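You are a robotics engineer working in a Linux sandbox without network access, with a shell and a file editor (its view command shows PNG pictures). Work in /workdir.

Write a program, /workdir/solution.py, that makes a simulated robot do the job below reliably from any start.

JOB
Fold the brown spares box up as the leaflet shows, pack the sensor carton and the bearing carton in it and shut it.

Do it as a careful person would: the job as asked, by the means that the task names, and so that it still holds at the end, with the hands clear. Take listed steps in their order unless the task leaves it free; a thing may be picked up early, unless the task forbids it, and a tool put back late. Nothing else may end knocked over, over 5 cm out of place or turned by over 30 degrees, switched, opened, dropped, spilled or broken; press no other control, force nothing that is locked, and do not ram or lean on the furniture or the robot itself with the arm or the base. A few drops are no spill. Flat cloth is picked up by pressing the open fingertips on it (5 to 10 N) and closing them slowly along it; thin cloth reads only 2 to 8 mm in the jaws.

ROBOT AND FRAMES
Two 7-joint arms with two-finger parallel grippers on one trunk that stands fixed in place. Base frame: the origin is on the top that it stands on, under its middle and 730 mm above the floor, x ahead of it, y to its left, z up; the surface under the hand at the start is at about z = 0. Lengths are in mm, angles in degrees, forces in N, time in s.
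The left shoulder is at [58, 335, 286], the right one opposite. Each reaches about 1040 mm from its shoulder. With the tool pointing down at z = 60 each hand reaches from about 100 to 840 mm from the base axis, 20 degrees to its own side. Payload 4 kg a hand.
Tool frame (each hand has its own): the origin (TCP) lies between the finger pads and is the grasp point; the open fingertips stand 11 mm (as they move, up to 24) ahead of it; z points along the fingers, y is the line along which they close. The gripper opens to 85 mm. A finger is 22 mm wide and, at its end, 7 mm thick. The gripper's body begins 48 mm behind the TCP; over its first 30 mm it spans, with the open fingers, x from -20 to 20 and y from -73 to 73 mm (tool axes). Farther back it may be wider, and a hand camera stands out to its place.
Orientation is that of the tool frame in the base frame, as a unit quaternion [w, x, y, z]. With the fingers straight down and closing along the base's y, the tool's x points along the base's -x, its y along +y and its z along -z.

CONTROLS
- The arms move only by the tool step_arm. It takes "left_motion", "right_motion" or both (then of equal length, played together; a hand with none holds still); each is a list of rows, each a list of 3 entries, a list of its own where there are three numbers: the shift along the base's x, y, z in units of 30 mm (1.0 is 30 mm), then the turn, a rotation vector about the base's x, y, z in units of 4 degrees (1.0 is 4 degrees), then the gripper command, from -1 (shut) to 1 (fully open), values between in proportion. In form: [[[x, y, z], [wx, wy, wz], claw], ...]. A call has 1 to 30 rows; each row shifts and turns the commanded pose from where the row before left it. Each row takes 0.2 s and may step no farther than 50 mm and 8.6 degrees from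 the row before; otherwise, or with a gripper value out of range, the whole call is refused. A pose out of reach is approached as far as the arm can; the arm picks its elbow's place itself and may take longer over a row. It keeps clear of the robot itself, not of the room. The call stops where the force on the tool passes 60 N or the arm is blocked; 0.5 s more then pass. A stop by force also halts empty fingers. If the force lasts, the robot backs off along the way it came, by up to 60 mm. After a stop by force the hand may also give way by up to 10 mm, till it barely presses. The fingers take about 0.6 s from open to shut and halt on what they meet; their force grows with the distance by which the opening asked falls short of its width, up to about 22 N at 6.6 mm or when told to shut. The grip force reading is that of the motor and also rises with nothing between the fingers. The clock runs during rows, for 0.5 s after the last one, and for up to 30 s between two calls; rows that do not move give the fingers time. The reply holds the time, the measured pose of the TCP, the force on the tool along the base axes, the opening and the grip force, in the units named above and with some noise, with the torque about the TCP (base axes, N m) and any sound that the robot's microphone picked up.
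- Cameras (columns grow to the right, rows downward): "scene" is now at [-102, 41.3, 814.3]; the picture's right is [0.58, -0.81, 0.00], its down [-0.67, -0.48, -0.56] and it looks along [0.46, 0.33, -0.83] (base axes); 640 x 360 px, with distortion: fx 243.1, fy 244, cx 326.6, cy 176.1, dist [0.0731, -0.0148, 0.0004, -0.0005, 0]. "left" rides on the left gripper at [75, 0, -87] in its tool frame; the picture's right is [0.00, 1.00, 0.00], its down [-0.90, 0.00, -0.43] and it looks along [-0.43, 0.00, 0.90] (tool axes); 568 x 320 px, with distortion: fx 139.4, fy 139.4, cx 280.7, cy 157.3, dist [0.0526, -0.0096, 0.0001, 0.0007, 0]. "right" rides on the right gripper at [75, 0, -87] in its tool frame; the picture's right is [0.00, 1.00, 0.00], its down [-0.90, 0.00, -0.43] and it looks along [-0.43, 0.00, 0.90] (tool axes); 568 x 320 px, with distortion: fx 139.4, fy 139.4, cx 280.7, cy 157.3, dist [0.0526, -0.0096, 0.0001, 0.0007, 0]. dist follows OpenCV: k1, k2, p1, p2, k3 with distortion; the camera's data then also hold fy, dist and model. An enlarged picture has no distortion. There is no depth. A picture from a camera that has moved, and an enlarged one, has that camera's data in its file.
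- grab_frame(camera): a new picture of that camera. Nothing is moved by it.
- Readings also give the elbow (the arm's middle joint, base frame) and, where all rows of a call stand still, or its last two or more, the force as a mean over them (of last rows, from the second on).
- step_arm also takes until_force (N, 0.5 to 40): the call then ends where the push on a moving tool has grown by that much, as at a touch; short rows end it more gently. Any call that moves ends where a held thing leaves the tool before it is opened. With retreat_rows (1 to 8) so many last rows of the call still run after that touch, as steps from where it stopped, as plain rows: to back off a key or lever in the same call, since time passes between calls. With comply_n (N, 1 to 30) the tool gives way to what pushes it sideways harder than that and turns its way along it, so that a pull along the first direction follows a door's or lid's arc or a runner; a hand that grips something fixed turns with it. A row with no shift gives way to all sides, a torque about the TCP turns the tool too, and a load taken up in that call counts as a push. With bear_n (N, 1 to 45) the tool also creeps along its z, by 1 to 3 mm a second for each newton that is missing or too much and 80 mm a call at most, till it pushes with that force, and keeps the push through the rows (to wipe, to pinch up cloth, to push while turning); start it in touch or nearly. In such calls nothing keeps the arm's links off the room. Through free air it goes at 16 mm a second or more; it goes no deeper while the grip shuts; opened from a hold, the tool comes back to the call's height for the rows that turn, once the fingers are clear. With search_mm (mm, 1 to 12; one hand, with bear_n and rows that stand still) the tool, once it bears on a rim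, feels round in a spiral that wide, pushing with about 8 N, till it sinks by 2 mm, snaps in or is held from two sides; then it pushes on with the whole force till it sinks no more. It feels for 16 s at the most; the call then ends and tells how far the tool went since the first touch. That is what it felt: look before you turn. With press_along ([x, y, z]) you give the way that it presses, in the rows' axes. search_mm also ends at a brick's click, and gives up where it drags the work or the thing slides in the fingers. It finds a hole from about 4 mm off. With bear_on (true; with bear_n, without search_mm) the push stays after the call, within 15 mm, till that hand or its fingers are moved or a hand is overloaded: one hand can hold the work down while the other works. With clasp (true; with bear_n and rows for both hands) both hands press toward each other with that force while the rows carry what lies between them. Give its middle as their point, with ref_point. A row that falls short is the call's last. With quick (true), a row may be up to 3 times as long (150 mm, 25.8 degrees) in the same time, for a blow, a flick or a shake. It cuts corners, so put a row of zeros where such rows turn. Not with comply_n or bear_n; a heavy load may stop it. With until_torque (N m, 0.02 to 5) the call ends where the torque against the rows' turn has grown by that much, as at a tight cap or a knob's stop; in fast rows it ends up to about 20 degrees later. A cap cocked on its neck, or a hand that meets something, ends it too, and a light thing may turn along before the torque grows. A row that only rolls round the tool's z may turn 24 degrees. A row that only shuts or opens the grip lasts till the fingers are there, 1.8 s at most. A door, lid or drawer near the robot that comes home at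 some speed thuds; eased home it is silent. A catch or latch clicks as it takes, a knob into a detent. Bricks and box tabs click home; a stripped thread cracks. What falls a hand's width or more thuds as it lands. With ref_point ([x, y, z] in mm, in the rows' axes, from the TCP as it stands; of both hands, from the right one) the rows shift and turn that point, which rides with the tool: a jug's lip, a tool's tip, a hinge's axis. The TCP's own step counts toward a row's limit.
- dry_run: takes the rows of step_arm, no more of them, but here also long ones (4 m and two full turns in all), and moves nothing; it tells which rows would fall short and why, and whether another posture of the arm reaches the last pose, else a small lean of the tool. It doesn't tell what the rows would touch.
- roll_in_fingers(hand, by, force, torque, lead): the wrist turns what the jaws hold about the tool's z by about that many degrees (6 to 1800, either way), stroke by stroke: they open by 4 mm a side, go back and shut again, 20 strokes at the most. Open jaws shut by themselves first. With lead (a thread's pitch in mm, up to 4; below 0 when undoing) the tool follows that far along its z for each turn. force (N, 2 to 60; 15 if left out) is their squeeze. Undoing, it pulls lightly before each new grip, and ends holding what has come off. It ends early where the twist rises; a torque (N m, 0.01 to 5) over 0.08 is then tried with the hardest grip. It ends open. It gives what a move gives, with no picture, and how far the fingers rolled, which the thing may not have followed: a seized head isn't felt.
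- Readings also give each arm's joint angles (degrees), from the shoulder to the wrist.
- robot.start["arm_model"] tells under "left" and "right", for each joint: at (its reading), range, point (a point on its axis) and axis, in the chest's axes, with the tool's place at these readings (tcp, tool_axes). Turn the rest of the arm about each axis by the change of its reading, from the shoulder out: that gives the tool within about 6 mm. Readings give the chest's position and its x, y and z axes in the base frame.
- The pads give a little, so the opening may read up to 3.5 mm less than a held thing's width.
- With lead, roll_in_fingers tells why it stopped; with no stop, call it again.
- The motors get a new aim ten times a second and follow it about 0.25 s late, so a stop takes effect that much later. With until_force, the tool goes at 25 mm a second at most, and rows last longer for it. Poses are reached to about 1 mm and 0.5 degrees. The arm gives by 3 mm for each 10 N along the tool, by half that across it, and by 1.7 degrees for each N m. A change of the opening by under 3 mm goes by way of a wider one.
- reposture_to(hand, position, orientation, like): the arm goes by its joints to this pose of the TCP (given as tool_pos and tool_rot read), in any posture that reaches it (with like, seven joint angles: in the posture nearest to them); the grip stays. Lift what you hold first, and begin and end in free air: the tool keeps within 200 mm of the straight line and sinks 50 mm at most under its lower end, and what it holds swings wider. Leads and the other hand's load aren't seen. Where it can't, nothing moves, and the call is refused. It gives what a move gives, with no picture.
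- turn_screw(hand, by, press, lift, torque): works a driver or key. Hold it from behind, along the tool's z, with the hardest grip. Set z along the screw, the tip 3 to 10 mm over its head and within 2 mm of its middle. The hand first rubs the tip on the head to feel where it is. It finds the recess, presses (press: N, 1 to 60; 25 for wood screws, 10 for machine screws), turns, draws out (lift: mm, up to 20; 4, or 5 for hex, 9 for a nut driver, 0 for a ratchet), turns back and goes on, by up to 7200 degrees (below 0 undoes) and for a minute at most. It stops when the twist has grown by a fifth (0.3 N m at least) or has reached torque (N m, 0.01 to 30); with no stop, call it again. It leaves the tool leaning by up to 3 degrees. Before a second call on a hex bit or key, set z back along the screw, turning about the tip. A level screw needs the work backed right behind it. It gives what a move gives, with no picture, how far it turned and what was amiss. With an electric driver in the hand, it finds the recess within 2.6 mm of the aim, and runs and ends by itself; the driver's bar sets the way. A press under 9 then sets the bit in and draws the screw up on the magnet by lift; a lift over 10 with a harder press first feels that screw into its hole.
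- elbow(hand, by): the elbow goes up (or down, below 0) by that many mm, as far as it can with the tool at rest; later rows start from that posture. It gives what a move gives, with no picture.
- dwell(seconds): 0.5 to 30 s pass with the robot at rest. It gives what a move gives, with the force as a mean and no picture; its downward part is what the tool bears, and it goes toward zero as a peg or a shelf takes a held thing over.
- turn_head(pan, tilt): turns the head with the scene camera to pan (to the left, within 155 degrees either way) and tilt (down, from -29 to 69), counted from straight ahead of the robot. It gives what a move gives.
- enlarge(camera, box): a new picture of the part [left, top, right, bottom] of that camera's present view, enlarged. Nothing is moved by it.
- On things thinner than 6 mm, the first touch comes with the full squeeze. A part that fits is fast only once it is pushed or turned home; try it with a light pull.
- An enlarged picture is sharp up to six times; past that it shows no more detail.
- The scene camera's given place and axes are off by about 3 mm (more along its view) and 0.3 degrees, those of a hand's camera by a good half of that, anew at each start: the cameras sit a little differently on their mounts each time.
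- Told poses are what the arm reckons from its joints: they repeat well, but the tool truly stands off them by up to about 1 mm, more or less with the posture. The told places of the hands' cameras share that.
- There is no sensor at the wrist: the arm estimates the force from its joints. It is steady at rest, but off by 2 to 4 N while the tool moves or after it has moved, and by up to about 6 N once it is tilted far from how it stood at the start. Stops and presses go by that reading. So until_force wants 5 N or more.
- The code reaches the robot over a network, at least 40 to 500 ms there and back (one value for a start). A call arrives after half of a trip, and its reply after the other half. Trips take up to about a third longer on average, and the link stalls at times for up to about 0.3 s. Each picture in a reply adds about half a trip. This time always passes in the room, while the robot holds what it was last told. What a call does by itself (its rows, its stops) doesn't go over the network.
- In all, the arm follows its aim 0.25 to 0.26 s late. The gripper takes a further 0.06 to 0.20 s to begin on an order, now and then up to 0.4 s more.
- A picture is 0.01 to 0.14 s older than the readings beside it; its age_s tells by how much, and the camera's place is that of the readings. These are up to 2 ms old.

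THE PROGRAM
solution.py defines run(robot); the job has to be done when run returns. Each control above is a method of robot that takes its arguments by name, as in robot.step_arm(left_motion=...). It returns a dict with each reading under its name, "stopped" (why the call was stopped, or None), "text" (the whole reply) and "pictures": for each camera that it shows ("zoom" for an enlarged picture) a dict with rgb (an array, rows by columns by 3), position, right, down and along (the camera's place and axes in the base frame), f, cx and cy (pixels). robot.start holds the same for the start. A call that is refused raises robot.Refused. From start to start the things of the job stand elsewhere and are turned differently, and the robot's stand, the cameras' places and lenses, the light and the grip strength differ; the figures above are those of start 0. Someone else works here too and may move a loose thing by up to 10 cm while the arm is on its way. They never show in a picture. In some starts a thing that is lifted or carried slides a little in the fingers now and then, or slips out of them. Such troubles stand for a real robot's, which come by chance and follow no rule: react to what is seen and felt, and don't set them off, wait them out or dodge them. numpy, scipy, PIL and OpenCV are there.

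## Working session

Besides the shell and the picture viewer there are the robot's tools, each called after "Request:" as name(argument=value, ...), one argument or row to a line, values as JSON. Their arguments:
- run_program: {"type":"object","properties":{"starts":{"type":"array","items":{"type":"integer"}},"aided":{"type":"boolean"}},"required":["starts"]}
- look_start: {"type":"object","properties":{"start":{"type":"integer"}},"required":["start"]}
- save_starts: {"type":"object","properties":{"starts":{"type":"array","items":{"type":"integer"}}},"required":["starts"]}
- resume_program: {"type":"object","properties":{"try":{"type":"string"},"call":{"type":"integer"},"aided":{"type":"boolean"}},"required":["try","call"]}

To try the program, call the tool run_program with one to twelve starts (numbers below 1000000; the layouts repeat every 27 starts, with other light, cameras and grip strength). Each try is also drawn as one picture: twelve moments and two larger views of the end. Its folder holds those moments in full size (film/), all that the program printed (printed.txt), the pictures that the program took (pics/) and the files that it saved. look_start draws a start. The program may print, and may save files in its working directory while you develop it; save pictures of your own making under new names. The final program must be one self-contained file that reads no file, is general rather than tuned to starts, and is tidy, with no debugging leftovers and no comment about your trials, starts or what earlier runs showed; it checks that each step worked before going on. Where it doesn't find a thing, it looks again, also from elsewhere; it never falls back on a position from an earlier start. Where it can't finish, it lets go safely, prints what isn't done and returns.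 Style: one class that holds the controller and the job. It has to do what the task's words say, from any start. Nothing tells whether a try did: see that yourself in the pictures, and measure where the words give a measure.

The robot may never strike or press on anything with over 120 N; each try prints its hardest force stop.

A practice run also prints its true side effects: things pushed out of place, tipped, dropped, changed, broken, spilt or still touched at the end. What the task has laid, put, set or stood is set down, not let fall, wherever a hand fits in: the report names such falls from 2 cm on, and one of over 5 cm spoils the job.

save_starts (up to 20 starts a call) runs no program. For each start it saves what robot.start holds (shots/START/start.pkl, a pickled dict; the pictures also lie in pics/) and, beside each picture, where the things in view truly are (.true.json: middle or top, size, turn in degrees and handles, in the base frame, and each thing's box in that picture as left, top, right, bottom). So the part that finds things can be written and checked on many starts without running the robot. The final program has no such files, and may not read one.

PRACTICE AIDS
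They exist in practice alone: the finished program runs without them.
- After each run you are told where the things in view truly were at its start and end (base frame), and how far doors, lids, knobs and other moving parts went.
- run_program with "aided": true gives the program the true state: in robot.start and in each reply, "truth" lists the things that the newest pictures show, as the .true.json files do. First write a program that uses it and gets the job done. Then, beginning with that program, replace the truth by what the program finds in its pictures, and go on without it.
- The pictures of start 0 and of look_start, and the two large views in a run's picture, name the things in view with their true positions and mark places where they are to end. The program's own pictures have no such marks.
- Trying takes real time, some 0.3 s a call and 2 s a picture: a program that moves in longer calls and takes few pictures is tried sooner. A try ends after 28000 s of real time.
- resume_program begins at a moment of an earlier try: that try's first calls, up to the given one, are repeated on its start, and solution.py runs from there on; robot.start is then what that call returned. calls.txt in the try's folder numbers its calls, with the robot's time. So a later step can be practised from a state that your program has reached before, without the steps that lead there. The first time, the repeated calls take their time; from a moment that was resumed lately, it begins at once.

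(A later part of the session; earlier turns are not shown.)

```bash
cd /workdir && cat dev/parts/b_vision.py
```

```text
# -------------------------------------------------------------------- vision

def project(view, points):
    rays = (points - view.position) @ view.matrix.T
    return rays[..., :2] / np.maximum(rays[..., 2:], 1)


def back_project(view, pixels, height):
    rays = np.pad(pixels, ((0, 0), (0, 1)), constant_values=1) @ np.linalg.inv(view.matrix).T
    return view.position + rays * (height - view.position[2]) / rays[:, 2:]


def sample(image, pixels):
    """The image at a table of pixel positions, NaN outside it."""
    return cv2.remap(image, pixels.astype(np.float32), None, cv2.INTER_LINEAR, borderValue=np.nan)


def peak(values, width):
    """The most frequent value."""
    bins = np.arange(-1, 2, 0.01)
    counts = np.histogram(values, bins)[0].astype(np.float32)
    return bins[np.argmax(cv2.GaussianBlur(counts[None], (0, 0), width / 0.01))] + 0.005


def make_view(picture, offset, balances):
    """An undistorted picture, with maps of its colours relative to the table's and the card's.

    Balances lists these two colours as the camera has seen them so far; a whole picture adds to it.
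    """
    lens = np.array([[picture['f'], 0, picture['cx'] - 0.5],
                     [0, picture.get('fy', picture['f']), picture['cy'] - 0.5], [0, 0, 1]])
    rgb = cv2.undistort(np.asarray(picture['rgb'], np.float32), lens, picture.get('dist'))
    rgb = cv2.GaussianBlur(rgb, (0, 0), 0.6)
    axes = np.array([picture[key] for key in ('right', 'down', 'along')])
    view = SimpleNamespace(position=picture['position'] + offset @ axes, axes=axes, matrix=lens @ axes)
    red, green, blue = np.log(rgb + 2).transpose(2, 0, 1)
    unknown = np.where(rgb.max(2) < 0.2 * np.percentile(rgb, 95), np.nan, 0).astype(np.float32)
    clipped_red = np.clip((rgb[..., 0] - 230) / 20, 0, 1) * np.maximum(0, blue + 1.65 * (green - blue) - red)
    warmth, greenness = red + clipped_red - blue + unknown, green - (red + blue) / 2 + unknown
    if picture.get('dist') is not None or not balances:
        bench = project(view, table_grid(*BENCH, 4))
        warm, tint = sample(warmth, bench), sample(greenness, bench)
        table = peak(warm[warm < np.nanpercentile(warm, 10) + 0.25], 0.02)
        card = peak(np.append(warm[(warm > table + 0.3) & (warm < table + 0.85)], table + 0.5), 0.03)
        balances.append((table, card, np.nanmedian(tint[abs(warm - table) < 0.1])))
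    table, card, tint = np.nanmedian(balances, 0).tolist()
    view.brightness = green + unknown
    view.warmth = (warmth - table) / (card - table)
    view.card = np.clip(np.minimum(view.warmth, (1.9 - view.warmth) / 0.45), 0, 1)
    view.blue = (table - warmth) / 0.3
    view.yellow = np.minimum((greenness - tint - 0.06 * view.warmth) / 0.07, view.warmth / 0.25)
    return view


def silhouette(view, pose, angles, scale=1):
    mask = np.zeros(np.multiply(view.card.shape, scale), np.uint8)
    for slab in slabs(angles):
        pixels = (project(view, place(pose, slab.reshape(-1, 3))) + 0.5) * scale - 0.5
        cv2.fillConvexPoly(mask, cv2.convexHull(np.round(pixels * 8).astype(np.int32)), 1, shift=3)
    return mask.astype(np.float32)


def search_box(views, angles, area, yaws, step):
    """The pose on a grid at which the panels lie on card and the ring round them does not."""
    inside = np.vstack([slab[1].mean(0) + share * (slab[1] - slab[1].mean(0))
                        for slab in slabs(angles) for share in (0.45, 0.85)])
    ring = footprint(angles, 12)
    weights = np.r_[np.full(len(inside), 1 / len(inside)), np.full(len(ring), -1 / len(ring))]
    centres = table_grid(*area, step).reshape(-1, 1, 3)
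    best = (-np.inf, None)
    for yaw in yaws:
        points = centres + place((0, 0, yaw), np.vstack([inside, ring]))
        scores = sum(np.nan_to_num(sample(view.card, project(view, points)) - 0.5) for view in views) @ weights
        best = max(best, (scores.max(), (*centres[scores.argmax(), 0, :2], yaw)), key=lambda entry: entry[0])
    return np.array(best[1])


def edge_weights():
    """Rows that mix the panels' corners into points along their edges, and into the edges' directions."""
    flat = slabs({})
    corners = np.eye(sum(slab.size // 3 for slab in flat))
    points, directions, first = [], [], 0
    for face in (face for slab in flat for face in slab):
        for i, j in enumerate(np.roll(np.arange(len(face)), -1)):
            count = int(np.linalg.norm(face[j] - face[i]) // 7)
            for share in (np.arange(count) + 0.5) / max(count, 1):
                points.append(corners[first + i] * (1 - share) + corners[first + j] * share)
                directions.append(corners[first + j] - corners[first + i])
        first += len(face)
    return np.array(points), np.array(directions)


EDGE_POINTS, EDGE_DIRECTIONS = edge_weights()


def all_corners(pose, angles):
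    return place(pose, np.vstack([slab.reshape(-1, 3) for slab in slabs(angles)]))


def match_outline(view, pose, angles, span):
    """Looks for the card's edge up to span pixels to either side of the expected outline."""
    corners = all_corners(pose, angles)
    points = EDGE_POINTS @ corners
    pixels = project(view, points)
    along = project(view, points + 0.01 * EDGE_DIRECTIONS @ corners) - pixels
    normals = along[:, ::-1] * [1, -1] / (np.linalg.norm(along, axis=1, keepdims=True) + 1e-9)
    mask = silhouette(view, pose, angles, 4)
    across = np.array([-3.5, -2, -0.5, 0.5, 2, 3.5])[:, None]
    covered = sample(mask, (pixels[:, None] + across * normals[:, None] + 0.5) * 4 - 0.5)
    side = covered[:, :3].sum(1) - covered[:, 3:].sum(1)
    normals *= np.sign(side)[:, None]
    steps = np.arange(-span - 2, span + 2.1, 0.25)
    profile = sample(view.card, np.nan_to_num(pixels[:, None] + steps[:, None] * normals[:, None]))
    seen = (abs(side) > 2.7) & np.isfinite(profile[:, abs(steps) <= 2]).all(1)
    windows = np.lib.stride_tricks.sliding_window_view(profile[seen], 17, axis=1)
    drops = np.nan_to_num(windows[..., :6].mean(2) - windows[..., -6:].mean(2))
    window = windows[np.arange(len(drops)), drops.argmax(1)]
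    drop = drops.max(1)
    share = (window.mean(1) - window[:, -6:].mean(1)) / np.maximum(drop, 0.1)
    shift = steps[drops.argmax(1) + 8] + (share - 0.5) * 4.25
    found = (drop > 0.4) & np.isfinite(shift)
    return SimpleNamespace(expected=seen.sum(), weights=EDGE_POINTS[seen][found], normals=normals[seen][found],
                           pixels=(pixels[seen] + shift[:, None] * normals[seen])[found], shift=shift[found])


def fit_box(views, pose, angles, play=0.01):
    """Fits the pose, the bent hinges and, within its play, the camera's offset to the outline."""
    loose = [name for name, angle in angles.items() if angle not in (0, FRONT_ROLLED.get(name))]
    start = np.array([*pose, 0, 0, 0, *(angles[name] for name in loose)], float)
    spread = np.array([15, 15, 6, play, play, play] + [4] * len(loose))
    values = start

    def unpack(values):
        moved = [SimpleNamespace(position=view.position + values[3:6] @ view.axes, matrix=view.matrix, card=view.card)
                 for view in views]
        return moved, values[:3], {**angles, **dict(zip(loose, values[6:]))}

    def match_all(span):
        moved, *shape = unpack(values)
        return [match_outline(view, *shape, span) for view in moved]

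    def residuals(values):
        moved, *shape = unpack(values)
        corners = all_corners(*shape)
        misses = [((project(view, match.weights @ corners) - match.pixels) * match.normals).sum(1)
                  for view, match in zip(moved, matches)]
        return np.concatenate([*misses, (values - start) / spread])

    def loss(squares):
        """Cauchy's loss for the edges, a plain one for the priors."""
        result = np.array([np.log1p(squares), 1 / (1 + squares), -1 / (1 + squares) ** 2])
        result[0, -len(start):], result[1:, -len(start):] = squares[-len(start):], [[1], [0]]
        return result

    for span in (7, 4, 2):
        matches = match_all(span)
        values = least_squares(residuals, values, loss=loss, f_scale=span / 3, x_scale=spread, max_nfev=10).x
    matches = match_all(2)
    fitting = sum((abs(match.shift) < 1).sum() for match in matches)
    return SimpleNamespace(pose=values[:3], offset=values[3:6], angles=unpack(values)[2],
                           share=fitting / max(sum(match.expected for match in matches), 40))


def find_table_edge(views):
    """The x of the table's front edge: the nearest long step in colour that runs along y."""
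    grid = table_grid(300, MAP[1], -150, 650, 2)
    steps = []
    for view in views:
        pixels = project(view, grid)
        light, warmth = sample(view.brightness, pixels), sample(view.warmth, pixels)
        step = np.hypot(light[4:] - light[:-4], 0.5 * (warmth[4:] - warmth[:-4]))
        steps.append(np.where(np.maximum(warmth[4:], warmth[:-4]) < 0.7, step, np.nan))
    steps = np.ma.masked_invalid(np.hstack(steps))
    profile = np.where(steps.count(1) > 120, np.ma.median(steps, axis=1).filled(0), 0)
    first = np.argmax(profile > 0.4 * profile.max())
    if profile.max() < 4 * np.median(profile):
        return None
    return grid[first + np.argmax(profile[first:first + 6]) + 2, 0, 0]


def map_room(views, edge, cartons):
    """The distance of each cell of the table from the nearest carton or coloured thing, negative inside one."""
    grid = table_grid(*MAP, MAP_STEP)
    taken = np.zeros(grid.shape[:2], np.float32)
    for view in views:
        colour = np.maximum(view.warmth / 1.7, view.blue)
        taken[(sample(colour, project(view, grid)) > 1) & (grid[..., 0] < edge)] = 1
    taken = (cv2.GaussianBlur(taken, (0, 0), 1.5) > 0.4).astype(np.uint8)
    for name, pose in cartons.items():
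        cv2.fillConvexPoly(taken, map_cells(carton_corners(name, pose)).round().astype(np.int32), 1)
    return MAP_STEP * (cv2.distanceTransform(1 - taken, cv2.DIST_L2, 5) - cv2.distanceTransform(taken, cv2.DIST_L2, 5))


def has_label(view, top):
    """Whether there is something white in the middle of these corners."""
    pixels = project(view, top.mean(0) + table_grid(-0.3, 0.3, -0.3, 0.3, 0.05)[..., :2] @ (top[[1, 3]] - top[0]))
    around = project(view, top.mean(0) + np.linspace(1.5, 2.5, 9)[:, None, None] * (top - top.mean(0)))
    light = sample(view.brightness, pixels)
    white = (abs(sample(view.warmth, pixels)) < 0.5) & (light > np.median(np.nan_to_num(sample(view.brightness, around))) - 0.2)
    return white.mean() > 0.25


def find_carton(view, name, floor=0):
    """The labelled patch of the carton's colour that comes nearest to its size, or None.

    A patch is taken both as the top alone and as the top with the sides that face the camera.
    """
    length, width, height, colour, _ = CARTONS[name]
    strength = cv2.resize(np.nan_to_num(getattr(view, colour)), None, fx=3, fy=3)
    found = []
    for level in (0.5, 0.8, 1.2, 1.7, 2.3):
        mask = cv2.morphologyEx((strength > level).astype(np.uint8), cv2.MORPH_CLOSE, np.ones((9, 9), np.uint8))
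        for contour in cv2.findContours(mask, cv2.RETR_LIST, cv2.CHAIN_APPROX_SIMPLE)[0]:
            if cv2.contourArea(contour) < 200:
                continue
            top, bottom = (back_project(view, (cv2.convexHull(contour)[:, 0] - 1) / 3, z)[:, :2].astype(np.float32)
                           for z in (floor + height, floor))
            area, common = cv2.intersectConvexConvex(top, bottom)
            for plan in (top, common) if area > 0 else (top,):
                (x, y), sides, yaw = cv2.minAreaRect(plan)
                misfit = abs(max(sides) - length) + abs(min(sides) - width)
                pose = np.array([x, y, yaw + 90 * (sides[1] > sides[0])])
                if (min(sides) > 0.6 * width and misfit < 45 and 0 < x < MAP[1] and MAP[2] < y < MAP[3]
                        and has_label(view, carton_corners(name, pose) + UP * (floor + height))):
                    found.append(SimpleNamespace(pose=pose, misfit=misfit))
    return min(found, key=lambda carton: carton.misfit, default=None)
```

```bash
cd /workdir && sed -n 1,420p dev/parts/c_job.py
```

```text
class BoxPacker:
    """The controller of the two arms and the job. A goal is (TCP, tool axes, opening); None keeps a part."""

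    def __init__(self, robot):
        self.robot = robot
        self.reading = robot.start
        self.aim = {hand: self.measured(hand) for hand in HANDS}
        self.opening = {hand: float(np.clip(self.reading[f'{hand}_gripper_width'], 0, OPEN)) for hand in HANDS}
        self.pressing = None            # the hand that bears on the box
        self.carrying = None            # the carton in the left hand
        self.heard = ''
        self.camera_offset = {hand: np.zeros(3) for hand in HANDS}
        self.balances = {hand: [] for hand in HANDS}
        self.box = None                 # x, y, yaw
        self.angles = {name: 0.0 for name in PANELS}
        self.table_edge = None
        self.cartons = {}               # name: x, y, yaw where it was last seen
        self.room = None

    def run(self):
        steps = [('lay the blank straight', self.lay_blank),
                 ('fold the sides up', self.fold_sides),
                 ('fold the front ears in', self.fold_front_ears),
                 ('roll the front wall in', self.fold_front),
                 ('fold the back ears in', self.fold_back_ears),
                 ('crease the wings and the flap', self.crease_lid),
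                 ('raise the back wall', self.raise_back_wall),
                 *((f'pack the {name}', lambda name=name: self.pack(name)) for name in CARTONS),
                 ('shut the lid', self.shut)]
        for index, (_, step) in enumerate(steps):
            try:
                step()
            except (RuntimeError, self.robot.Refused) as trouble:
                self.let_go()
                print(f'Stopped: {trouble}. Not done: {", ".join(name for name, _ in steps[index:])}.')
                return
        print('The box is folded, packed and shut.')

    # ------------------------------------------------------------ controller

    def call(self, control, **arguments):
        reply = getattr(self.robot, control)(**arguments)
        if 'left_tool_pos' in reply:
            self.reading = reply
        self.heard += ''.join(line for line in reply['text'].splitlines() if line.startswith('heard'))
        return reply

    def measured(self, hand):
        w, x, y, z = self.reading[f'{hand}_tool_rot']
        return np.array(self.reading[f'{hand}_tool_pos']), Rotation.from_quat([x, y, z, w]).as_matrix()

    def width(self, hand):
        return self.reading[f'{hand}_gripper_width']

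    def force(self, hand):
        """The force on the tool along the box's axes."""
        return np.array(self.reading[f'{hand}_force']) @ turn(UP, self.box[2])

    def tip(self, hand, contact):
        """Where a point of the tool is in the box frame."""
        position, axes = self.measured(hand)
        return unplace(self.box, position + axes @ contact)

    def at(self, point, axes, contact=None, opening=None):
        """As touching(), with the point and the axes in the box frame."""
        return touching(place(self.box, point), turn(UP, self.box[2]) @ axes, contact, opening)

    def waypoints(self, hand, path, step, twist):
        """The path in full goals that lie step mm and twist degrees apart at most."""
        way = [(*self.aim[hand], self.opening[hand])]
        for goal in path:
            start, start_axes, _ = way[-1]
            end, end_axes, opening = (old if new is None else new for old, new in zip(way[-1], goal))
            spin = Rotation.from_matrix(end_axes @ start_axes.T).as_rotvec(degrees=True)
            count = int(np.ceil(max(1, np.linalg.norm(end - start) / step, np.linalg.norm(spin) / twist) - 1e-6))
            way += [(start + (end - start) * share, turn(spin, share) @ start_axes, opening)
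                    for share in np.arange(1, count + 1) / count]
        return way[1:]

    def row_to(self, hand, position, axes, opening):
        shift = position - self.aim[hand][0]
        spin = Rotation.from_matrix(axes @ self.aim[hand][1].T).as_rotvec(degrees=True)
        self.aim[hand], self.opening[hand] = (position, axes), opening
        return [(shift / 30).tolist(), (spin / 4).tolist(), float(2 * opening / OPEN - 1)]

    def move(self, paths, step=45, twist=8.3, **options):
        """Plays the hands' paths together. False if a push or the arm's reach cut them short."""
        ways = {hand: self.waypoints(hand, path, step, twist) for hand, path in paths.items()}
        count = max(map(len, ways.values()))
        ways = {hand: way + way[-1:] * (count - len(way)) for hand, way in ways.items()}
        for first in range(0, count, 30):
            rows = {f'{hand}_motion': [self.row_to(hand, *goal) for goal in way[first:first + 30]]
                    for hand, way in ways.items()}
            reply = self.call('step_arm', **rows, **options)
            if reply['stopped'] or 'is now the measured one' in reply['text'] or 'out of reach' in reply['text']:
                self.aim.update({hand: self.measured(hand) for hand in ways})
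                slip = re.search(r'row (\d+).*left the tool', reply['text'])
                rest = {hand: way[first + int(slip[1]) - 1:] for hand, way in ways.items()} if slip else None
                return bool(slip) and not self.carrying and self.move(rest, step, twist, **options)
        return True

    def go(self, hand, *path, **options):
        return self.move({hand: path}, **options)

    def shift(self, hand, by, **options):
        """Moves the hand along the box's axes."""
        return self.go(hand, (self.aim[hand][0] + turn(UP, self.box[2]) @ by, None, None), **options)

    def grip(self, hand, opening):
        self.go(hand, *[(None, None, opening)] * 4)

    def wait(self, seconds):
        self.call('dwell', seconds=seconds)

    def jaws_stay_wider(self, hand, width):
        if self.width(hand) > width:
            self.wait(1)
        return self.width(hand) > width

    def route(self, hand, goal, height):
        """Up to a height, across, and down to the goal, never turning the camera past the arm's own column."""
        (start, start_axes), (end, end_axes, opening) = self.aim[hand], goal
        ends = []
        for position, axes in ((start, start_axes), (end, end_axes)):
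            outward = azimuth(position - SHOULDER[hand])
            camera, lean = camera_and_lean(axes)
            ends.append(np.array([*position[:2], max(position[2], height), outward + wrap(camera - outward), *lean]))
        change = ends[1] - ends[0]
        count = int(np.ceil(max(1, np.linalg.norm(change[:3]) / 44, np.linalg.norm(change[3:]) / 8)))
        across = [(way[:3], attitude(way[3], way[4:]), opening) for way in np.linspace(*ends, count + 1)[1:]]
        return [(ends[0][:3], None, None)] * int(start[2] < height) + across + [goal] * int(end[2] < height)

    def travel(self, goals, height=100):
        """Takes the hands through free air to their goals, stepping aside if the robot is in its own way."""
        if self.pressing in goals:
            self.release()
        for _ in range(3):
            if self.move({hand: self.route(hand, goal, height) for hand, goal in goals.items()}):
                return
            if 'out of reach' not in self.reading['text'] or min(self.aim[hand][0][2] for hand in goals) < 70:
                break
            self.move({hand: [(self.aim[hand][0] + [30, 50 * SIGN[hand], 0], None, None)] for hand in goals})
        raise RuntimeError(f'the {" and the ".join(goals)} hand could not get to its place')

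    def perch(self, goals, height):
        """Travels to places to look from. Up there the left shoulder may turn back to front, which is then undone."""
        self.travel(goals, height)
        twist = self.reading['left_joint angles'][0] + azimuth(self.aim['left'][0] - SHOULDER['left'])
        if 'left' in goals and abs(wrap(twist)) > 50:
            self.travel({'left': (FREE_SPOT, attitude(0), 0)}, FREE_SPOT[2])
            with suppress(self.robot.Refused):
                self.call('reposture_to', hand='left', position=FREE_SPOT.tolist(), orientation=[0, 1, 0, 0], like=USUAL_POSTURE)
            self.aim['left'] = self.measured('left')
            self.travel({'left': goals['left']}, FREE_SPOT[2])

    def stroke(self, tracks):
        """Presses the fingertips on the first point of their tracks and draws them along the rest."""
        paths = {hand: [pressing_on(hand, point) for point in track] for hand, track in tracks.items()}
        self.travel({hand: (path[0][0] + 15 * UP, *path[0][1:]) for hand, path in paths.items()})
        if self.move({hand: path[:1] for hand, path in paths.items()}, step=4):
            self.move({hand: path[1:] for hand, path in paths.items()})

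    def bear(self, hand, force):
        """Presses down and keeps the push up while the other hand works."""
        self.call('step_arm', **{f'{hand}_motion': [self.row_to(hand, *self.aim[hand], self.opening[hand])] * 3},
                  bear_n=force, bear_on=True, press_along=[0, 0, -1])
        self.pressing = hand

    def release(self, by=(0, 0, 44)):
        hand, self.pressing = self.pressing, None
        self.aim[hand] = self.measured(hand)
        self.shift(hand, by)
        self.aim[hand] = self.measured(hand)

    def let_go(self):
        """Sets down what is held and takes both hands up."""
        try:
            if self.carrying:
                self.shift('left', [0, 0, -self.aim['left'][0][2]], step=5, until_force=7)
            for hand in HANDS:
                self.aim[hand] = self.measured(hand)
                if self.width(hand) > 1.5:
                    self.grip(hand, min(OPEN, self.width(hand) + 15))
                self.go(hand, (self.aim[hand][0] + 100 * UP, None, None), step=20)
        except self.robot.Refused:
            print('The hands could not be taken clear.')

    # --------------------------------------------------------------- looking

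    def view(self, camera):
        picture = self.call('grab_frame', camera=camera)['pictures'][camera]
        return make_view(picture, self.camera_offset[camera], self.balances[camera])

    def close_view(self, camera, whole, point, radius):
        """An enlarged view of what lies within a radius of a point."""
        half = radius * np.linalg.norm(np.cross(whole.matrix[0], whole.axes[2])) / np.linalg.norm(point - whole.position)
        frame = np.clip(project(whole, point) + [[-half], [half]], 0, whole.card.shape[::-1])
        picture = self.call('enlarge', camera=camera, box=frame.astype(int).ravel().tolist())['pictures']['zoom']
        return make_view(picture, self.camera_offset[camera], self.balances[camera])

    def fit(self, views, guesses=({},)):
        """Measures the box and takes the guess at its hinges that best explains the views. None if it isn't there."""
        results = [fit_box(views, self.box, {**self.angles, **guess}) for guess in guesses]
        choice = np.argmax([sum(np.nansum(silhouette(view, result.pose, result.angles) * (view.card - 0.5))
                                for view in views) for result in results])
        if results[choice].share < 0.55:
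            return None
        self.box, self.angles = results[choice].pose, {**self.angles, **guesses[choice]}
        return results[choice]

    def search(self, views, area, yaws, guesses=({},)):
        """Looks for the box all over an area."""
        last = self.box
        x, y, yaw = search_box(views, self.angles, area, yaws, 12)
        self.box = search_box(views, self.angles, (x - 12, x + 12, y - 12, y + 12), yaw + np.arange(-6, 7, 1.5), 3)
        result = self.fit(views, guesses)
        if not result:
            self.box = last
        return result

    def look(self, hand, guesses=({},), height=150):
        """Measures the box from that hand's side. The hand ends out of the other one's way."""
        for u, v, rise in ((0, 0, 0), (25, -50, 50), (10, 20, 100)):
            spot = [SIGN[hand] * (155 + u) - 35, self.box[0] - 335 + v, height + rise]
            self.perch({hand: self.at(spot, attitude(0), [0, 0, 0], 0)}, height)
            views = [self.view(hand)]
            x, y, yaw = self.box
            result = self.fit(views, guesses) or self.search(
                views, (x - 132, x + 132, y - 132, y + 132), yaw + np.arange(-36, 37, 6), guesses)
            if result:
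                return result
        raise RuntimeError('the box is not where it should be, or not in the shape it should have')

    def survey(self):
        """Finds the flat blank, the table's edge and the things to keep away from."""
        for x, y, height in ((320, 300, 340), (370, 240, 380), (280, 360, 300)):
            self.perch({hand: (np.array([x, y + 180. * sign, height]), attitude(0), 0) for hand, sign in SIGN.items()}, 150)
            views = [self.view(hand) for hand in HANDS]
            self.table_edge = self.table_edge or find_table_edge(views)
            if self.table_edge and (self.box is not None and self.fit(views)
                                    or self.search(views, (120, 520, 20, 580), np.arange(0, 360, 6))):
                close = self.close_view('left', views[0], np.array([290, 520, 0]), 240)
                cartons = {name: find_carton(close, name) for name in CARTONS}
                self.cartons.update({name: carton.pose for name, carton in cartons.items() if carton})
                self.room = map_room(views, self.table_edge, self.cartons)
                if len(self.cartons) == len(CARTONS):
                    return
        if self.room is None:
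            raise RuntimeError('the flat blank or the edge of the table is not to be seen')

    def calibrate(self, hand):
        """Finds how the hand's camera sits on its mount, from views of the blank a quarter turn apart."""
        self.travel({OTHER[hand]: self.at([-260 * SIGN[hand], 0, 200], attitude(0), [0, 0, 0], 0)})
        views = []
        for camera in (-180, -90, 0) if hand == 'left' else (90, -90, 0):
            self.travel({hand: self.at([0, 10, 150], attitude(camera), [0, 0, 0], 0)})
            views.append(self.view(hand))
        result = fit_box(views, self.box, self.angles, play=2)
        if result.share > 0.55:
            self.camera_offset[hand] += result.offset
        self.look(hand)

    # -------------------------------------------------------- moving the box

    def crowding(self, poses, outline, margin):
        """For each pose, how badly the outline runs into other things."""
        return (np.fmax(0, margin - sample(self.room, map_cells(place(poses, outline)))) ** 2).sum(1) / 100

    def best_place(self, usual, x_range, wrists, margin=42):
        """The pose nearest to the usual one with room all round and the wrists' extreme places within reach."""
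        poses = np.stack(np.meshgrid(np.arange(x_range[0], x_range[1] + 1, 5), usual[1] + np.arange(-120, 121, 5),
                                     usual[2] + np.arange(-12, 16, 3)), -1).reshape(-1, 3)
        cost = (((poses - usual) / [30, 30, 6]) ** 2).sum(1) + self.crowding(poses, footprint(self.angles, 0), margin)
        for hand, point in wrists:
            wrist = place(poses, [[*point, 0]])[:, 0, :2]
            radius = {name: np.linalg.norm(wrist - SHOULDER[name][:2], axis=1) for name in HANDS}
            lacks = [WRIST_NEAREST - radius[hand], radius[hand] - WRIST_FARTHEST,
                     COLUMN_CLEARANCE - radius[OTHER[hand]], CLEAR_OF_MAST - wrist[:, 0]]
            cost += (np.maximum(0, lacks) ** 2).sum(0)
        return poses[cost.argmin()]

    def plan_drag(self, goal):
        """Poses along a curve to the goal that sweeps the blank past the other things."""
        share = np.linspace(0, 1, 25)[:, None]
        straight = self.box + share * [*(goal - self.box)[:2], wrap(goal[2] - self.box[2])]
        outline = footprint(self.angles, 0)

        def cost(poses):
            overhang = np.maximum(0, poses[:, 0] + 65 - self.table_edge).sum()
            return self.crowding(poses, outline, 12).sum() + 10 * overhang + abs(poses - straight).max() / 10

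        return min((straight + 4 * share * (1 - share) * bulge
                    for bulge in table_grid(-60, 60, -75, 75, 15).reshape(-1, 3)), key=cost)

    def drag(self, poses):
        """Slides the blank a part of the way under two fingertips. These go farther, since they slip on it."""
        self.box = poses[abs(poses[:, 2] - poses[0, 2]) <= 24][-1]
        change = (self.box - poses[0]) * DRAG_GAIN
        start = np.array([*poses[0, :2], -change[2] / 2])
        count = int(max(np.hypot(*change[:2]), 2 * abs(change[2])) // 6) + 2
        self.stroke({hand: [place(pose, [0, 105 * sign, CARD]) for pose in np.linspace(start, start + change, count)]
                     for hand, sign in SIGN.items()})

    def lay_blank(self):
        """Brings the blank between the arms, with its front panels jutting over the table's edge."""
        for _ in range(18):
            self.survey()
            if self.crowding(self.box[None], footprint(self.angles, 0), -25)[0]:
                raise RuntimeError('the blank is caught in something that would be dragged along')
            x = max(350, self.table_edge - 125)
            goal = self.best_place((x, 250, 90), (x, x), [('left', (10, -346))])
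            if abs(self.box[0] - goal[0]) < 6 and abs(self.box[1] - goal[1]) < 8 and abs(wrap(self.box[2] - goal[2])) < 4:
                self.box[2] = wrap(self.box[2])
                self.calibrate('left')
                self.calibrate('right')
                return
            self.drag(self.plan_drag(goal))
        raise RuntimeError('the blank does not follow the fingers')

    def hold(self, hand, u, v, lean=None, camera=0):
        """Pins the box down with one fingertip. The other hand measures it before and after."""
        axes = attitude(camera, (20 * SIGN[hand], 0) if lean is None else lean)
        for _ in range(3):
            self.look(OTHER[hand])
            self.travel({hand: self.at([u, v, 12], axes, opening=0)})
            self.bear(hand, 28)
            self.look(OTHER[hand])
            if np.linalg.norm(self.tip(hand, [0, 0, finger_length(0)]) - [u, v, 5]) < 10:
                return
            self.release()
        raise RuntimeError('the box could not be pinned down')

    def pinch(self, u=20):
        """Takes the front wall between the left fingers. False unless it is as thick as a rolled wall."""
        self.travel({'left': self.at([u, -63, 28], attitude(0, (10, 0)), opening=30)}, 90)
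        self.grip('left', 0)
        self.box[:2] += (turn(UP, self.box[2]) @ V)[:2] * (self.tip('left', [0, 0, 0])[1] + 63)
        return 7 < self.width('left') < 12.5

    def unpinch(self):
        self.grip('left', 30)
        self.shift('left', [0, 0, 44])

    def slide_to(self, goal):
        """Slides the box by its front wall, which the left hand keeps hold of."""
        self.look('right')
        for _ in range(3):
            self.look('left')
            if self.pinch():
                position, axes = self.aim['left']
                end = place(goal, unplace(self.box, position)), turn(UP, goal[2] - self.box[2]) @ axes, None
                if self.go('left', end, step=10, twist=3):
                    self.box = np.array(goal, float)
                    self.look('right')
                    if np.linalg.norm(self.box - goal) < 6:
                        return
            self.unpinch()
        raise RuntimeError('the box could not be moved by its front wall')

    # --------------------------------------------------------------- folding

    def bite(self, hand, hinge, outward, length, axes):
        """Lifts a flat panel by the friction of a finger on its edge. Gives how far out the edge was felt."""
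        contact = toe(axes, outward)

        def on_table(distance, height=-1.2):
            return self.at(hinge + outward * distance + UP * height, axes, contact, 0)

        self.travel({hand: on_table(length + 9, 8)})
        for deeper in range(3):
            self.go(hand, on_table(length + 8), on_table(length + 2), on_table(length - 7 - deeper), step=4)
            felt = (self.tip(hand, contact) - hinge) @ outward + CARD / 2 - length
            self.go(hand, *[on_table(felt + length * cos(angle) - 8.5 - deeper + angle / 12, length * sin(angle) - 1.2)
                            for angle in (*np.arange(0, 20, 1.5), *np.arange(20, 36, 3))], step=5)
            lifted = self.force(hand) @ outward > 3.5
            if lifted:
                self.wait(1)
            self.shift(hand, outward * (length * (1 - cos(35)) + 10), step=15)
            if lifted:
                return felt
            self.go(hand, on_table(length + 9, 8))
        return None

    def sweep(self, hand, hinge, outward, length, axes, end):
        """Pushes a lifted panel over to an angle and holds it there till the crease has set."""
        contact = toe(axes, outward)

        def ray(angle):
            return outward * cos(angle) + UP * sin(angle)

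        def behind(angle):
            lean = np.interp(angle, [25, 80], [0, 20])
            overlap = np.interp(angle, [45, 90, 110, 140], [length * sin(12), length / 3, length / 3, 9])
            point = (hinge + UP * CARD / 2 + length * ray(angle) + CARD / 2 * ray(angle - 90)
                     - overlap * ray(max(angle, 90 - lean)) - outward * np.interp(angle, [12, 60], [3.5, 0]))
            return self.at(point, turn(np.cross(UP, outward), lean) @ axes, contact)

        self.travel({hand: self.at(hinge + outward * (length + 9) + UP * 8, axes, contact, 0)},
                    0 if self.aim[hand][0][2] < 80 else 100)
        self.go(hand, self.at(hinge + outward * (length + 8) - UP * 1.2, axes, contact), step=12)
        self.go(hand, *map(behind, (*range(12, 40, 4), *np.linspace(40, min(end, 135), 14))), step=8)
        if end > 135:
            self.go(hand, *map(behind, range(142, end + 1, 7)), step=3)
        self.wait(5)
        self.go(hand, *map(behind, np.linspace(end, min(105, end - 45), 5)), step=15)
        self.shift(hand, outward * 35 + UP * 10, step=15)

    def fold(self, hand, name, middle, length, axes, end, folded):
        """Folds a panel that lies on the table. Folded tells where the hinges then come to rest."""
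        hinge, outward = np.array([*middle, 0.]), PANELS[name][2]
        for attempt in range(4):
            felt = self.bite(hand, hinge, outward, length, axes) if self.angles[name] < 25 else 0
            if felt is not None or attempt:
                self.sweep(hand, hinge + outward * (felt or 0), outward, length, axes, end)
            self.look(hand, [{name: 0}, {name: 30}, folded])
            if self.angles[name] == folded[name]:
                return
        raise RuntimeError(f'the {name} does not stay up')

    def fold_sides(self):
```

```bash
cd /workdir && sed -n 421,800p dev/parts/c_job.py
```

```text
        """Each side is bent right over, so that it springs back to upright. That splays its ears."""
        for hand, sign in SIGN.items():
            self.hold(OTHER[hand], -32 * sign, 0)
            self.fold(hand, f'{hand} side', (86.3 * sign, 0), 48, attitude(0), 170,
                      {f'{hand} side': 94, f'{hand} front ear': -43, f'{hand} back ear': -43})

    def fold_ear(self, hand, end, height, lean):
        """Sweeps an ear round the corner of its side and well past square."""
        name = f'{hand} {end} ear'
        out, ahead = U * SIGN[hand], PANELS[name][2]

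        def behind(angle):
            along, normal = ahead * cos(angle) - out * sin(angle), out * cos(angle) + ahead * sin(angle)
            gap = CARD / 2 + 8 * abs(sin(angle)) + 10 * abs(cos(angle))
            return self.at(out * 86.3 + ahead * 63 + UP * height + along * 30 + normal * gap, attitude(0, lean), opening=0)

        for _ in range(3):
            self.travel({hand: behind(-65)}, 85)
            self.go(hand, *map(behind, range(-50, 141, 10)), step=10)
            self.wait(4)
            self.go(hand, *map(behind, range(140, 59, -20)), (behind(60)[0] + 55 * UP, None, None), step=15)
            self.look(hand, [{name: angle} for angle in (-43, 84)])
            if self.angles[name] == 84:
                self.angles[f'{hand} side'] = 90
                return
        raise RuntimeError(f'the {name} does not stay in')

    def square_side(self, hand):
        """Pushes a side in till its front ear lies on the floor of the box."""
        sign = SIGN[hand]

        def outside(angle):
            return self.at([sign * (87.8 + 34 * cos(angle)), -20, 35], attitude(0, (5 * sign, 0)),
                           [-FINGER_HALF_WIDTH * sign, 0, finger_length(0)], 0)

        self.travel({hand: outside(62)}, 85)
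        self.go(hand, outside(93), outside(93), outside(62), step=4)

    def fold_front_ears(self):
        for hand in reversed(HANDS):
            if self.pressing != OTHER[hand]:
                self.hold(OTHER[hand], -32 * SIGN[hand], 0)
            self.fold_ear(hand, 'front', 8, (7 * SIGN[hand], -7))
            self.square_side(hand)

    def roll_front(self):
        """One fingertip rolls the three front panels up and over while the other keeps the wall upright.

        It clings to the card, so it goes round the last hinge at one distance. False if the card got past it.
        """
        def jaws(v, z, lean, opening):
            axes = attitude(0, (0, -lean))
            return self.at([10, v, z], axes, [0, np.sign(axes[1, 1]) * opening / 2, finger_length(opening)], opening)

        self.travel({'left': jaws(-181, 25, 27, 50)})
        self.go('left', jaws(-181, -22, 27, 50), jaws(-158, -22, 31, 50), step=15)
        for way in FRONT_ROLL:
            self.go('left', jaws(*way), step=8, twist=3)
            if self.jaws_stay_wider('left', max(way[-1] + 8, 32)):
                self.grip('left', 60)
                self.shift('left', [0, -10, 70], step=10)
                return False
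        return True

    def lock_front(self):
        """Squeezes the wall while lifting it, so that its tabs clear the floor, then presses them home."""
        self.grip('left', 0)
        for _ in range(8):
            self.shift('left', [0, -0.9, 2])
            if self.width('left') < 11:
                break
        squeezed = self.width('left') < 12.5
        self.go('left', self.at([10, -63, 8], attitude(0)), step=2.5)
        self.grip('left', 25)
        self.shift('left', [0, 0, 60])
        if squeezed:
            self.travel({'left': self.at([10, -59, 58], attitude(0), opening=0)}, 0)
            self.go('left', *[self.at([10, -59, 40], attitude(0))] * 3, step=3)
            self.shift('left', [0, 0, 44])

    def fold_front(self):
        """Only its tabs keep the front wall rolled: without them it springs open."""
        rolled = False
        for attempt in range(5):
            if not attempt or self.force('right')[2] < 15:
                self.hold('right', -10, 30, (-10, 20), 90)
            self.heard = ''
            if rolled:
                self.travel({'left': self.at([10, -56, 11], attitude(0), opening=45)})
            if rolled or self.roll_front():
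                self.lock_front()
            self.look('left', [dict.fromkeys(FRONT_ROLLED, 0), FRONT_SPRUNG, FRONT_ROLLED])
            stayed, rolled = rolled, FRONT_ROLLED.items() <= self.angles.items()
            if rolled and (stayed or 'click' in self.heard):
                return
        raise RuntimeError('the tabs of the front wall do not hold')

    def fold_back_ears(self):
        wrists = [('left', (115, 69)), ('left', (110, 50)), ('right', (-60, 345))]
        self.slide_to(self.best_place((400, 245, 92), (self.table_edge - 125, self.table_edge - 55), wrists))
        self.unpinch()
        for hand in reversed(HANDS):
            self.hold(OTHER[hand], -32 * SIGN[hand], -15)
            self.fold_ear(hand, 'back', 14, (10, -8) if hand == 'left' else (-7, 7))

    def crease_lid(self):
        """The flap is left short of square: its spring against the front wall keeps the lid shut."""
        self.hold('right', -35, 150)
        self.fold('left', 'left wing', (82, 172), 40, attitude(0, (0, -18)), 177, {'left wing': 101})
        self.hold('left', 25, 135, (15, -15))
        self.fold('right', 'right wing', (-82, 185), 40, attitude(0), 177, {'right wing': 101})
        self.hold('left', -25, 140, (20, -20))
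        self.fold('right', 'flap', (-30, 238), 39, attitude(90, (-8, 0)), 115, {'flap': 61})

    def lift_lid(self):
        """Breaks the back wall's crease by lifting lid and wall as one, held by a wing."""
        axes = turn(V, 7) @ attitude(90, (0, 35))
        hinge, wing = np.array([-82, 66.5, CARD / 2]), turn(V, 7) @ [0, 108, 31]

        def on_wing(angle, back=0, opening=None):
            swing = turn(U, angle)
            return self.at(hinge + swing @ (wing - axes[:, 2] * back), swing @ axes, [0, 0, 0], opening)

        self.travel({'right': on_wing(0, 45, 36)}, 110)
        self.go('right', on_wing(0), step=15)
        self.grip('right', 0)
        lifted = self.width('right') > 1.5 and self.go('right', *map(on_wing, range(3, 60, 3)))
        if lifted:
            self.wait(3)
        self.grip('right', 30)
        position, tool = self.aim['right']
        self.go('right', (position - 45 * tool[:, 2], None, None))

    def behind_lid(self, wall):
        """The right finger under the lid's far edge, with the lid in line with the back wall."""
        axes = attitude(90, (-10, np.interp(wall, [10, 45], [19, 25])))
        point = on_lid(-30, wall, 0, 124.5) - 25 * np.array([0, sin(25), cos(25)])
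        if wall == 0:
            point = [-30, 251, 8]
        return self.at(point, axes, toe(axes, V), 0)

    def against_lid(self, wall, lid, along, lean=25, share=0, opening=0):
        """The right finger on the lid's outside. With share the hand turns from side-on to closing along V."""
        axes = attitude(90 - 90 * share, (12 * share - 12, lean))
        normal = np.array([0, sin(wall + lid), -cos(wall + lid)])
        facing = np.clip(20 * normal @ axes, -1, 1)
        contact = [-FINGER_HALF_WIDTH * facing[0], -(6 + opening / 2) * facing[1], finger_length(opening)]
        return self.at(on_lid(20 * share - 30, wall, lid, along), axes, contact, opening)

    def raise_back_wall(self):
        wrists = [('right', (-86, 358)), ('right', (20, 294))]
        self.slide_to(self.best_place((385, 255, 105), (self.table_edge - 135, self.table_edge - 70), wrists, 15))
        for _ in range(4):
            if not self.angles['back wall']:
                self.lift_lid()
            else:
                self.travel({'right': self.behind_lid(0)}, 170)
                self.go('right', *map(self.behind_lid, range(10, 66, 5)), step=10)
                self.go('right', self.against_lid(75, 5, 90), self.against_lid(85, 8, 75), self.against_lid(93, 12, 60), step=8)
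                self.wait(5)
                self.go('right', self.against_lid(75, 0, 85), *map(self.behind_lid, range(60, 19, -10)), step=15)
            self.look('right', [{'back wall': angle} for angle in (0, 15, 25, 37, 45, 53)], 220)
            if self.angles['back wall'] > 30:
                self.unpinch()
                return
        raise RuntimeError('the back wall does not stay up')

    # --------------------------------------------------------------- packing

    def in_box(self, pose, margin):
        u, v, _ = unplace(self.box, np.array([pose[0], pose[1], 0]))
        return abs(u) < 85 + margin and abs(v) < 62 + margin

    def locate(self, name):
        """Measures a carton from straight above, after finding it from farther up if need be."""
        overviews = [(320, 480, 340), (330, 330, 280), (220, 600, 260), (400, 200, 280)]
        for _ in range(10):
            near = self.cartons.pop(name, None)
            if near is not None:
                outward = near[:2] - SHOULDER['left'][:2]
                spot = SHOULDER['left'][:2] + outward * max(1, 240 / np.linalg.norm(outward))
                axes = attitude(azimuth(outward), reachable_lean('left', spot - 20 * outward / np.linalg.norm(outward)))
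                self.travel({'left': touching([*spot, 245], axes, CAMERA, OPEN)}, 130)
                view = self.close_view('left', self.view('left'), np.array([*near[:2], 20]), 110)
            elif overviews:
                spot = np.array(overviews.pop(0), float)
                self.travel({'left': (spot, attitude(0), 0)}, 200)
                view = self.close_view('left', self.view('left'), spot * [1, 1, 0], 0.7 * spot[2])
            else:
                break
            carton = find_carton(view, name, CARD if near is not None and self.in_box(near, 0) else 0)
            if carton:
                self.cartons[name] = carton.pose
                if near is not None and carton.misfit < 9 and np.linalg.norm(carton.pose[:2] - near[:2]) < 15:
                    return carton.pose
        raise RuntimeError(f'the {name} is not to be seen')

    def draw_out(self, name, pose):
        """Slides a carton that is too near the arm's column to be gripped forward, alongside the box."""
        aside = max(pose[1] - SHOULDER['left'][1], 120)
        end = SHOULDER['left'][:2] + [np.sqrt((WRIST_NEAREST + 35) ** 2 - aside ** 2), aside]
        count = int(np.linalg.norm(end - pose[:2]) // 6) + 2
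        self.stroke({'left': [np.array([*point, CARTONS[name][2]]) for point in np.linspace(pose[:2], end, count)]})
        self.cartons[name] = np.array([*end, pose[2]])

    def pick(self, name, pose):
        """Grips a carton across its length. False if it has been moved or the grip missed."""
        length = CARTONS[name][0]
        outward = azimuth(pose[:2] - SHOULDER['left'][:2])
        axes, opening = attitude(outward + (pose[2] - outward) % 180 - 90), min(OPEN, length + 20)
        height = 5 + CARD * self.in_box(pose, 0)

        def over(rise):
            return touching([*pose[:2], height + rise], axes, [0, 0, finger_length(length - 6)], opening)

        self.travel({'left': over(55)}, 110)
        again = find_carton(self.close_view('left', self.view('left'), np.array([*pose[:2], 20]), 120), name)
        if again and np.linalg.norm((again.pose - pose)[:2]) > 12:
            self.cartons[name] = again.pose
            return False
        self.go('left', over(25), step=15)
        if self.go('left', over(0), step=5, until_force=10):
            self.grip('left', 0)
            if abs(self.width('left') - length + 1.5) < 5:
                self.carrying = name
                return True
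            self.grip('left', opening)
        self.shift('left', [0, 0, 60])
        return False

    def put(self, name):
        """Carries the carton low to the box, lifts it over the side and sets it down on the floor."""
        length, _, _, _, v = CARTONS[name]
        axes, level = attitude(-90), self.aim['left'][0][2]
        start = unplace(self.box, self.aim['left'][0])
        legs = [(self.at([0, v, level + 66], axes, [0, 0, 0]), level + 66)]
        if start[0] > 200:
            legs.insert(0, (self.at([195, np.clip(start[1], -40, 60), level + 36], axes, [0, 0, 0]), level + 36))
        for goal, height in legs:
            if not self.go('left', *self.route('left', goal, height), step=25) or self.width('left') < length - 10:
                break
        else:
            self.shift('left', [0, 0, -40], step=10)
            self.shift('left', [0, 0, -30], step=3, until_force=7)
        if self.width('left') > length - 10 and self.aim['left'][0][2] > level + 30:
            raise RuntimeError(f'the way of the {name} is blocked')
        self.grip('left', min(OPEN, length + 12))
        self.carrying = None
        self.shift('left', [0, 0, 70], step=20)

    def pack(self, name):
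        for _ in range(9):
            self.look('left', height=190)
            pose = self.locate(name)
            u, v, _ = unplace(self.box, carton_corners(name, pose)).T
            if abs(u).max() < 76 and -52 < v.min() and v.max() < 57:
                return
            if np.linalg.norm(pose[:2] - SHOULDER['left'][:2]) < WRIST_NEAREST:
                self.draw_out(name, pose)
            elif self.pick(name, pose):
                self.put(name)
                self.cartons[name] = self.measured('left')[0]
        raise RuntimeError(f'the {name} could not be set into the box')

    # -------------------------------------------------------------- shutting

    def astride(self, lid, back=0):
        """One right finger behind the back wall and the other on the lid."""
        slope = 90 - lid
        axes = attitude(0, (0, slope + np.degrees(np.arcsin((12 * cos(slope) - 1.5 * sin(slope)) / OPEN))))
        return self.at([-10, 68 + back, 38], axes, [0, OPEN / 2 * np.sign(axes[1, 1]), finger_length(OPEN)], OPEN)

    def on_flap(self, lid, flap, along=25, off=CARD / 2):
        """Both left fingertips on the outside of the flap."""
        slope = 90 + lid + flap
        point = on_lid(0, 90, lid, 124.5, 0) + [0, along * cos(slope) + off * sin(slope), along * sin(slope) - off * cos(slope)]
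        return self.at(point, attitude(-90, (0, -20)), [-FINGER_HALF_WIDTH, 0, finger_length(OPEN)], OPEN)

    def lower_lid(self):
        """The left hand steadies the box while the right one stands the back wall up and tips the lid forward."""
        self.travel({'left': self.at([0, -61, 62], attitude(-90, (0, -35)), [-FINGER_HALF_WIDTH, 0, finger_length(OPEN)], OPEN)})
        self.bear('left', 12)
        self.look('right', height=220)
        self.travel({'right': self.behind_lid(20)}, 220)
        self.go('right', *map(self.behind_lid, range(25, 66, 5)), step=12)
        self.go('right', *[self.against_lid(*way) for way in ((80, 8, 85), (92, 15, 70), (92, 35, 65, 22), (92, 48, 65, 22))], step=7)
        self.go('right', *[self.against_lid(91, 48, 65, 22 + 8 * share, share) for share in np.linspace(0, 1, 13)])
        self.go('right', *[self.against_lid(91, 48, 65 + 20 * share, 30, 1, OPEN * share) for share in np.linspace(0, 1, 9)])
        self.go('right', self.astride(52, 6), self.astride(54), step=6, twist=3)
        self.go('right', self.astride(62), twist=2)
        self.release([0, -35, 25])

    def tuck_flap(self):
        """The left hand bends the flap in behind the front wall, and the right one presses the lid home."""
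        self.go('left', self.on_flap(62, 55, off=25), self.on_flap(62, 55), step=12)
        self.go('left', *[self.on_flap(62, flap) for flap in range(60, 126, 5)], step=4)
        lids = np.linspace(63, 75, 7)
        self.move({'left': [self.on_flap(lid, 124, 22) for lid in lids], 'right': [self.astride(lid) for lid in lids]})
        self.shift('left', [0, -30, 15], step=6)
        self.shift('left', [40, -20, 60])
        for lid in (80, 85, 90):
            self.go('right', self.astride(lid), self.astride(lid), twist=2)
            if self.force('right')[2] > 15:
                break
        self.wait(5)
        self.go('right', self.astride(74), self.astride(74, 12), step=3, twist=2)
        self.shift('right', [0, 60, 130], step=15)

    def is_shut(self):
        """Looks at the lid from the side, where its slope shows against the table."""
        states = [{'back wall': 88, 'lid': 92, 'flap': 90, 'left wing': 90, 'right wing': 90}]
        states += [{'back wall': wall, 'lid': lid, 'flap': 60, 'left wing': 95, 'right wing': 95}
                   for wall, lid in ((87, 80), (84, 70), (75, 62), (62, 55), (52, 45), (50, 25), (45, 0))]
        self.look('right', states, 250)
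        self.travel({'left': self.at([170, 30, 160], attitude(-90), [0, 0, 0], 0)}, 160)
        result = self.fit([self.view('left')], states)
        return result and result.angles['back wall'] + result.angles['lid'] > 172

    def shut(self):
        for _ in range(3):
            self.look('left', height=220)
            self.lower_lid()
            self.tuck_flap()
            self.wait(3)
            if self.is_shut():
                return
        raise RuntimeError('the lid does not stay shut')


def run(robot):
    BoxPacker(robot).run()
```

```bash
cd /workdir && cat dev/off.py; ls runs/058_start106 runs/058_start106/pics | head -60; cat runs/058_start106/printed.txt
```

```text
import sys,pickle; sys.path.insert(0,'dev')
exec(open('dev/parts/a_geometry.py').read()+open('dev/parts/b_vision.py').read())
np.set_printoptions(precision=1,suppress=True,linewidth=200)
def load(run):
    P=pickle.load(open(f'runs/{run}/pics.pkl','rb'))
    for p in P: p['picture']['rgb']=cv2.imdecode(p['picture']['rgb'],1)
    B={'left':[],'right':[]}
    for p in P:
        p['view']=make_view(p['picture'],p['offset'],B[p['camera']])
    return {p['n']:p for p in P}
def err(p,pose): return np.array([*unplace(p['true'],np.array([*pose[:2],0]))[:2],wrap(pose[2]-p['true'][2])])
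def undist(p):
    c=p['picture']; K=np.array([[c['f'],0,c['cx']-.5],[0,c.get('fy',c['f']),c['cy']-.5],[0,0,1]])
    return np.ascontiguousarray(cv2.undistort(c['rgb'],K,c.get('dist'))[...,::-1])
def draw(p,pose=None,angles=None,k=1,v=None):
    v=v or p['view']; im=cv2.resize(undist(p),None,fx=k,fy=k)
    pose=p['true'] if pose is None else pose; angles={**p['angles'],**p['trueangles']} if angles is None else angles
    m=match_outline(v,pose,angles,2)
    for c in cv2.findContours(silhouette(v,pose,angles,k).astype(np.uint8),cv2.RETR_LIST,cv2.CHAIN_APPROX_NONE)[0]: cv2.polylines(im,[c],True,(255,0,255),1)
    for q,s in zip(m.pixels,m.shift): cv2.circle(im,tuple(((q+.5)*k-.5).round().astype(int).tolist()),1,(0,255,0) if abs(s)<1 else (0,0,255),-1)
    cv2.putText(im,f"{p['n']} {p['camera']}",(4,14),0,.5,(0,255,255),1); return im
def sheet(ims,n,out='pics/g.png'):
    ims=[cv2.resize(i,ims[0].shape[1::-1]) for i in ims]; ims+=[ims[0]*0]*(-len(ims)%n)
    cv2.imwrite(out,np.vstack([np.hstack(ims[i:i+n]) for i in range(0,len(ims),n)]))
runs/058_start106:
calls.txt
film
film.png
pics
printed.txt
solution.py

runs/058_start106/pics:
000_left.json
000_left.png
000_right.json
000_right.png
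000_scene.json
000_scene.png
003_left.json
003_left.png
004_right.json
004_right.png
005_zoom.json
005_zoom.png
012_left.json
012_left.png
013_right.json
013_right.png
014_zoom.json
014_zoom.png
021_left.json
021_left.png
022_right.json
022_right.png
023_zoom.json
023_zoom.png
030_left.json
030_left.png
031_right.json
031_right.png
032_zoom.json
032_zoom.png
036_left.json
036_left.png
038_left.json
038_left.png
041_left.json
041_left.png
043_left.json
043_left.png
047_right.json
047_right.png
050_right.json
050_right.png
052_right.json
052_right.png
055_right.json
055_right.png
057_left.json
057_left.png
062_left.json
062_left.png
080_left.json
Stopped: the right hand could not get to its place. Not done: fold the back ears in, crease the wings and the flap, raise the back wall, pack the sensor carton, pack the bearing carton, shut the lid.
```

```bash
cd /workdir && cat runs/058_start106/calls.txt | cut -c1-160 | sed -n 1,30p; cat runs/058_start106/pics/003_left.json
```

```text
1 5.2 s step_arm
2 5.4 s grab_frame
3 5.7 s grab_frame
4 8.3 s enlarge
5 11.2 s step_arm
6 12.7 s step_arm
7 16.1 s step_arm
8 18.7 s step_arm
9 18.9 s grab_frame
10 19.2 s grab_frame
11 19.7 s enlarge
12 22.4 s step_arm
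13 23.9 s step_arm
14 29.4 s step_arm
15 31.9 s step_arm
16 32.1 s grab_frame
17 32.4 s grab_frame
18 32.9 s enlarge
19 35.6 s step_arm
20 37.1 s step_arm
21 38.8 s step_arm
22 41.4 s step_arm
23 41.5 s grab_frame
24 41.8 s grab_frame
25 42.5 s enlarge
26 45.8 s step_arm
27 49.0 s step_arm
28 49.2 s grab_frame
29 52.4 s step_arm
30 52.6 s grab_frame
{"position": [394.2, 480.2, 426.9], "right": [0.0003, -1.0, -0.0019], "down": [-0.9024, -0.0011, 0.431], "along": [-0.431, 0.0017, -0.9024], "f": 139.4, "cx": 280.7, "cy": 157.3, "fy": 139.4, "dist": [0.0526, -0.0096, 0.0001, 0.0007, 0], "model": "radial", "age_s": 0.03}
```

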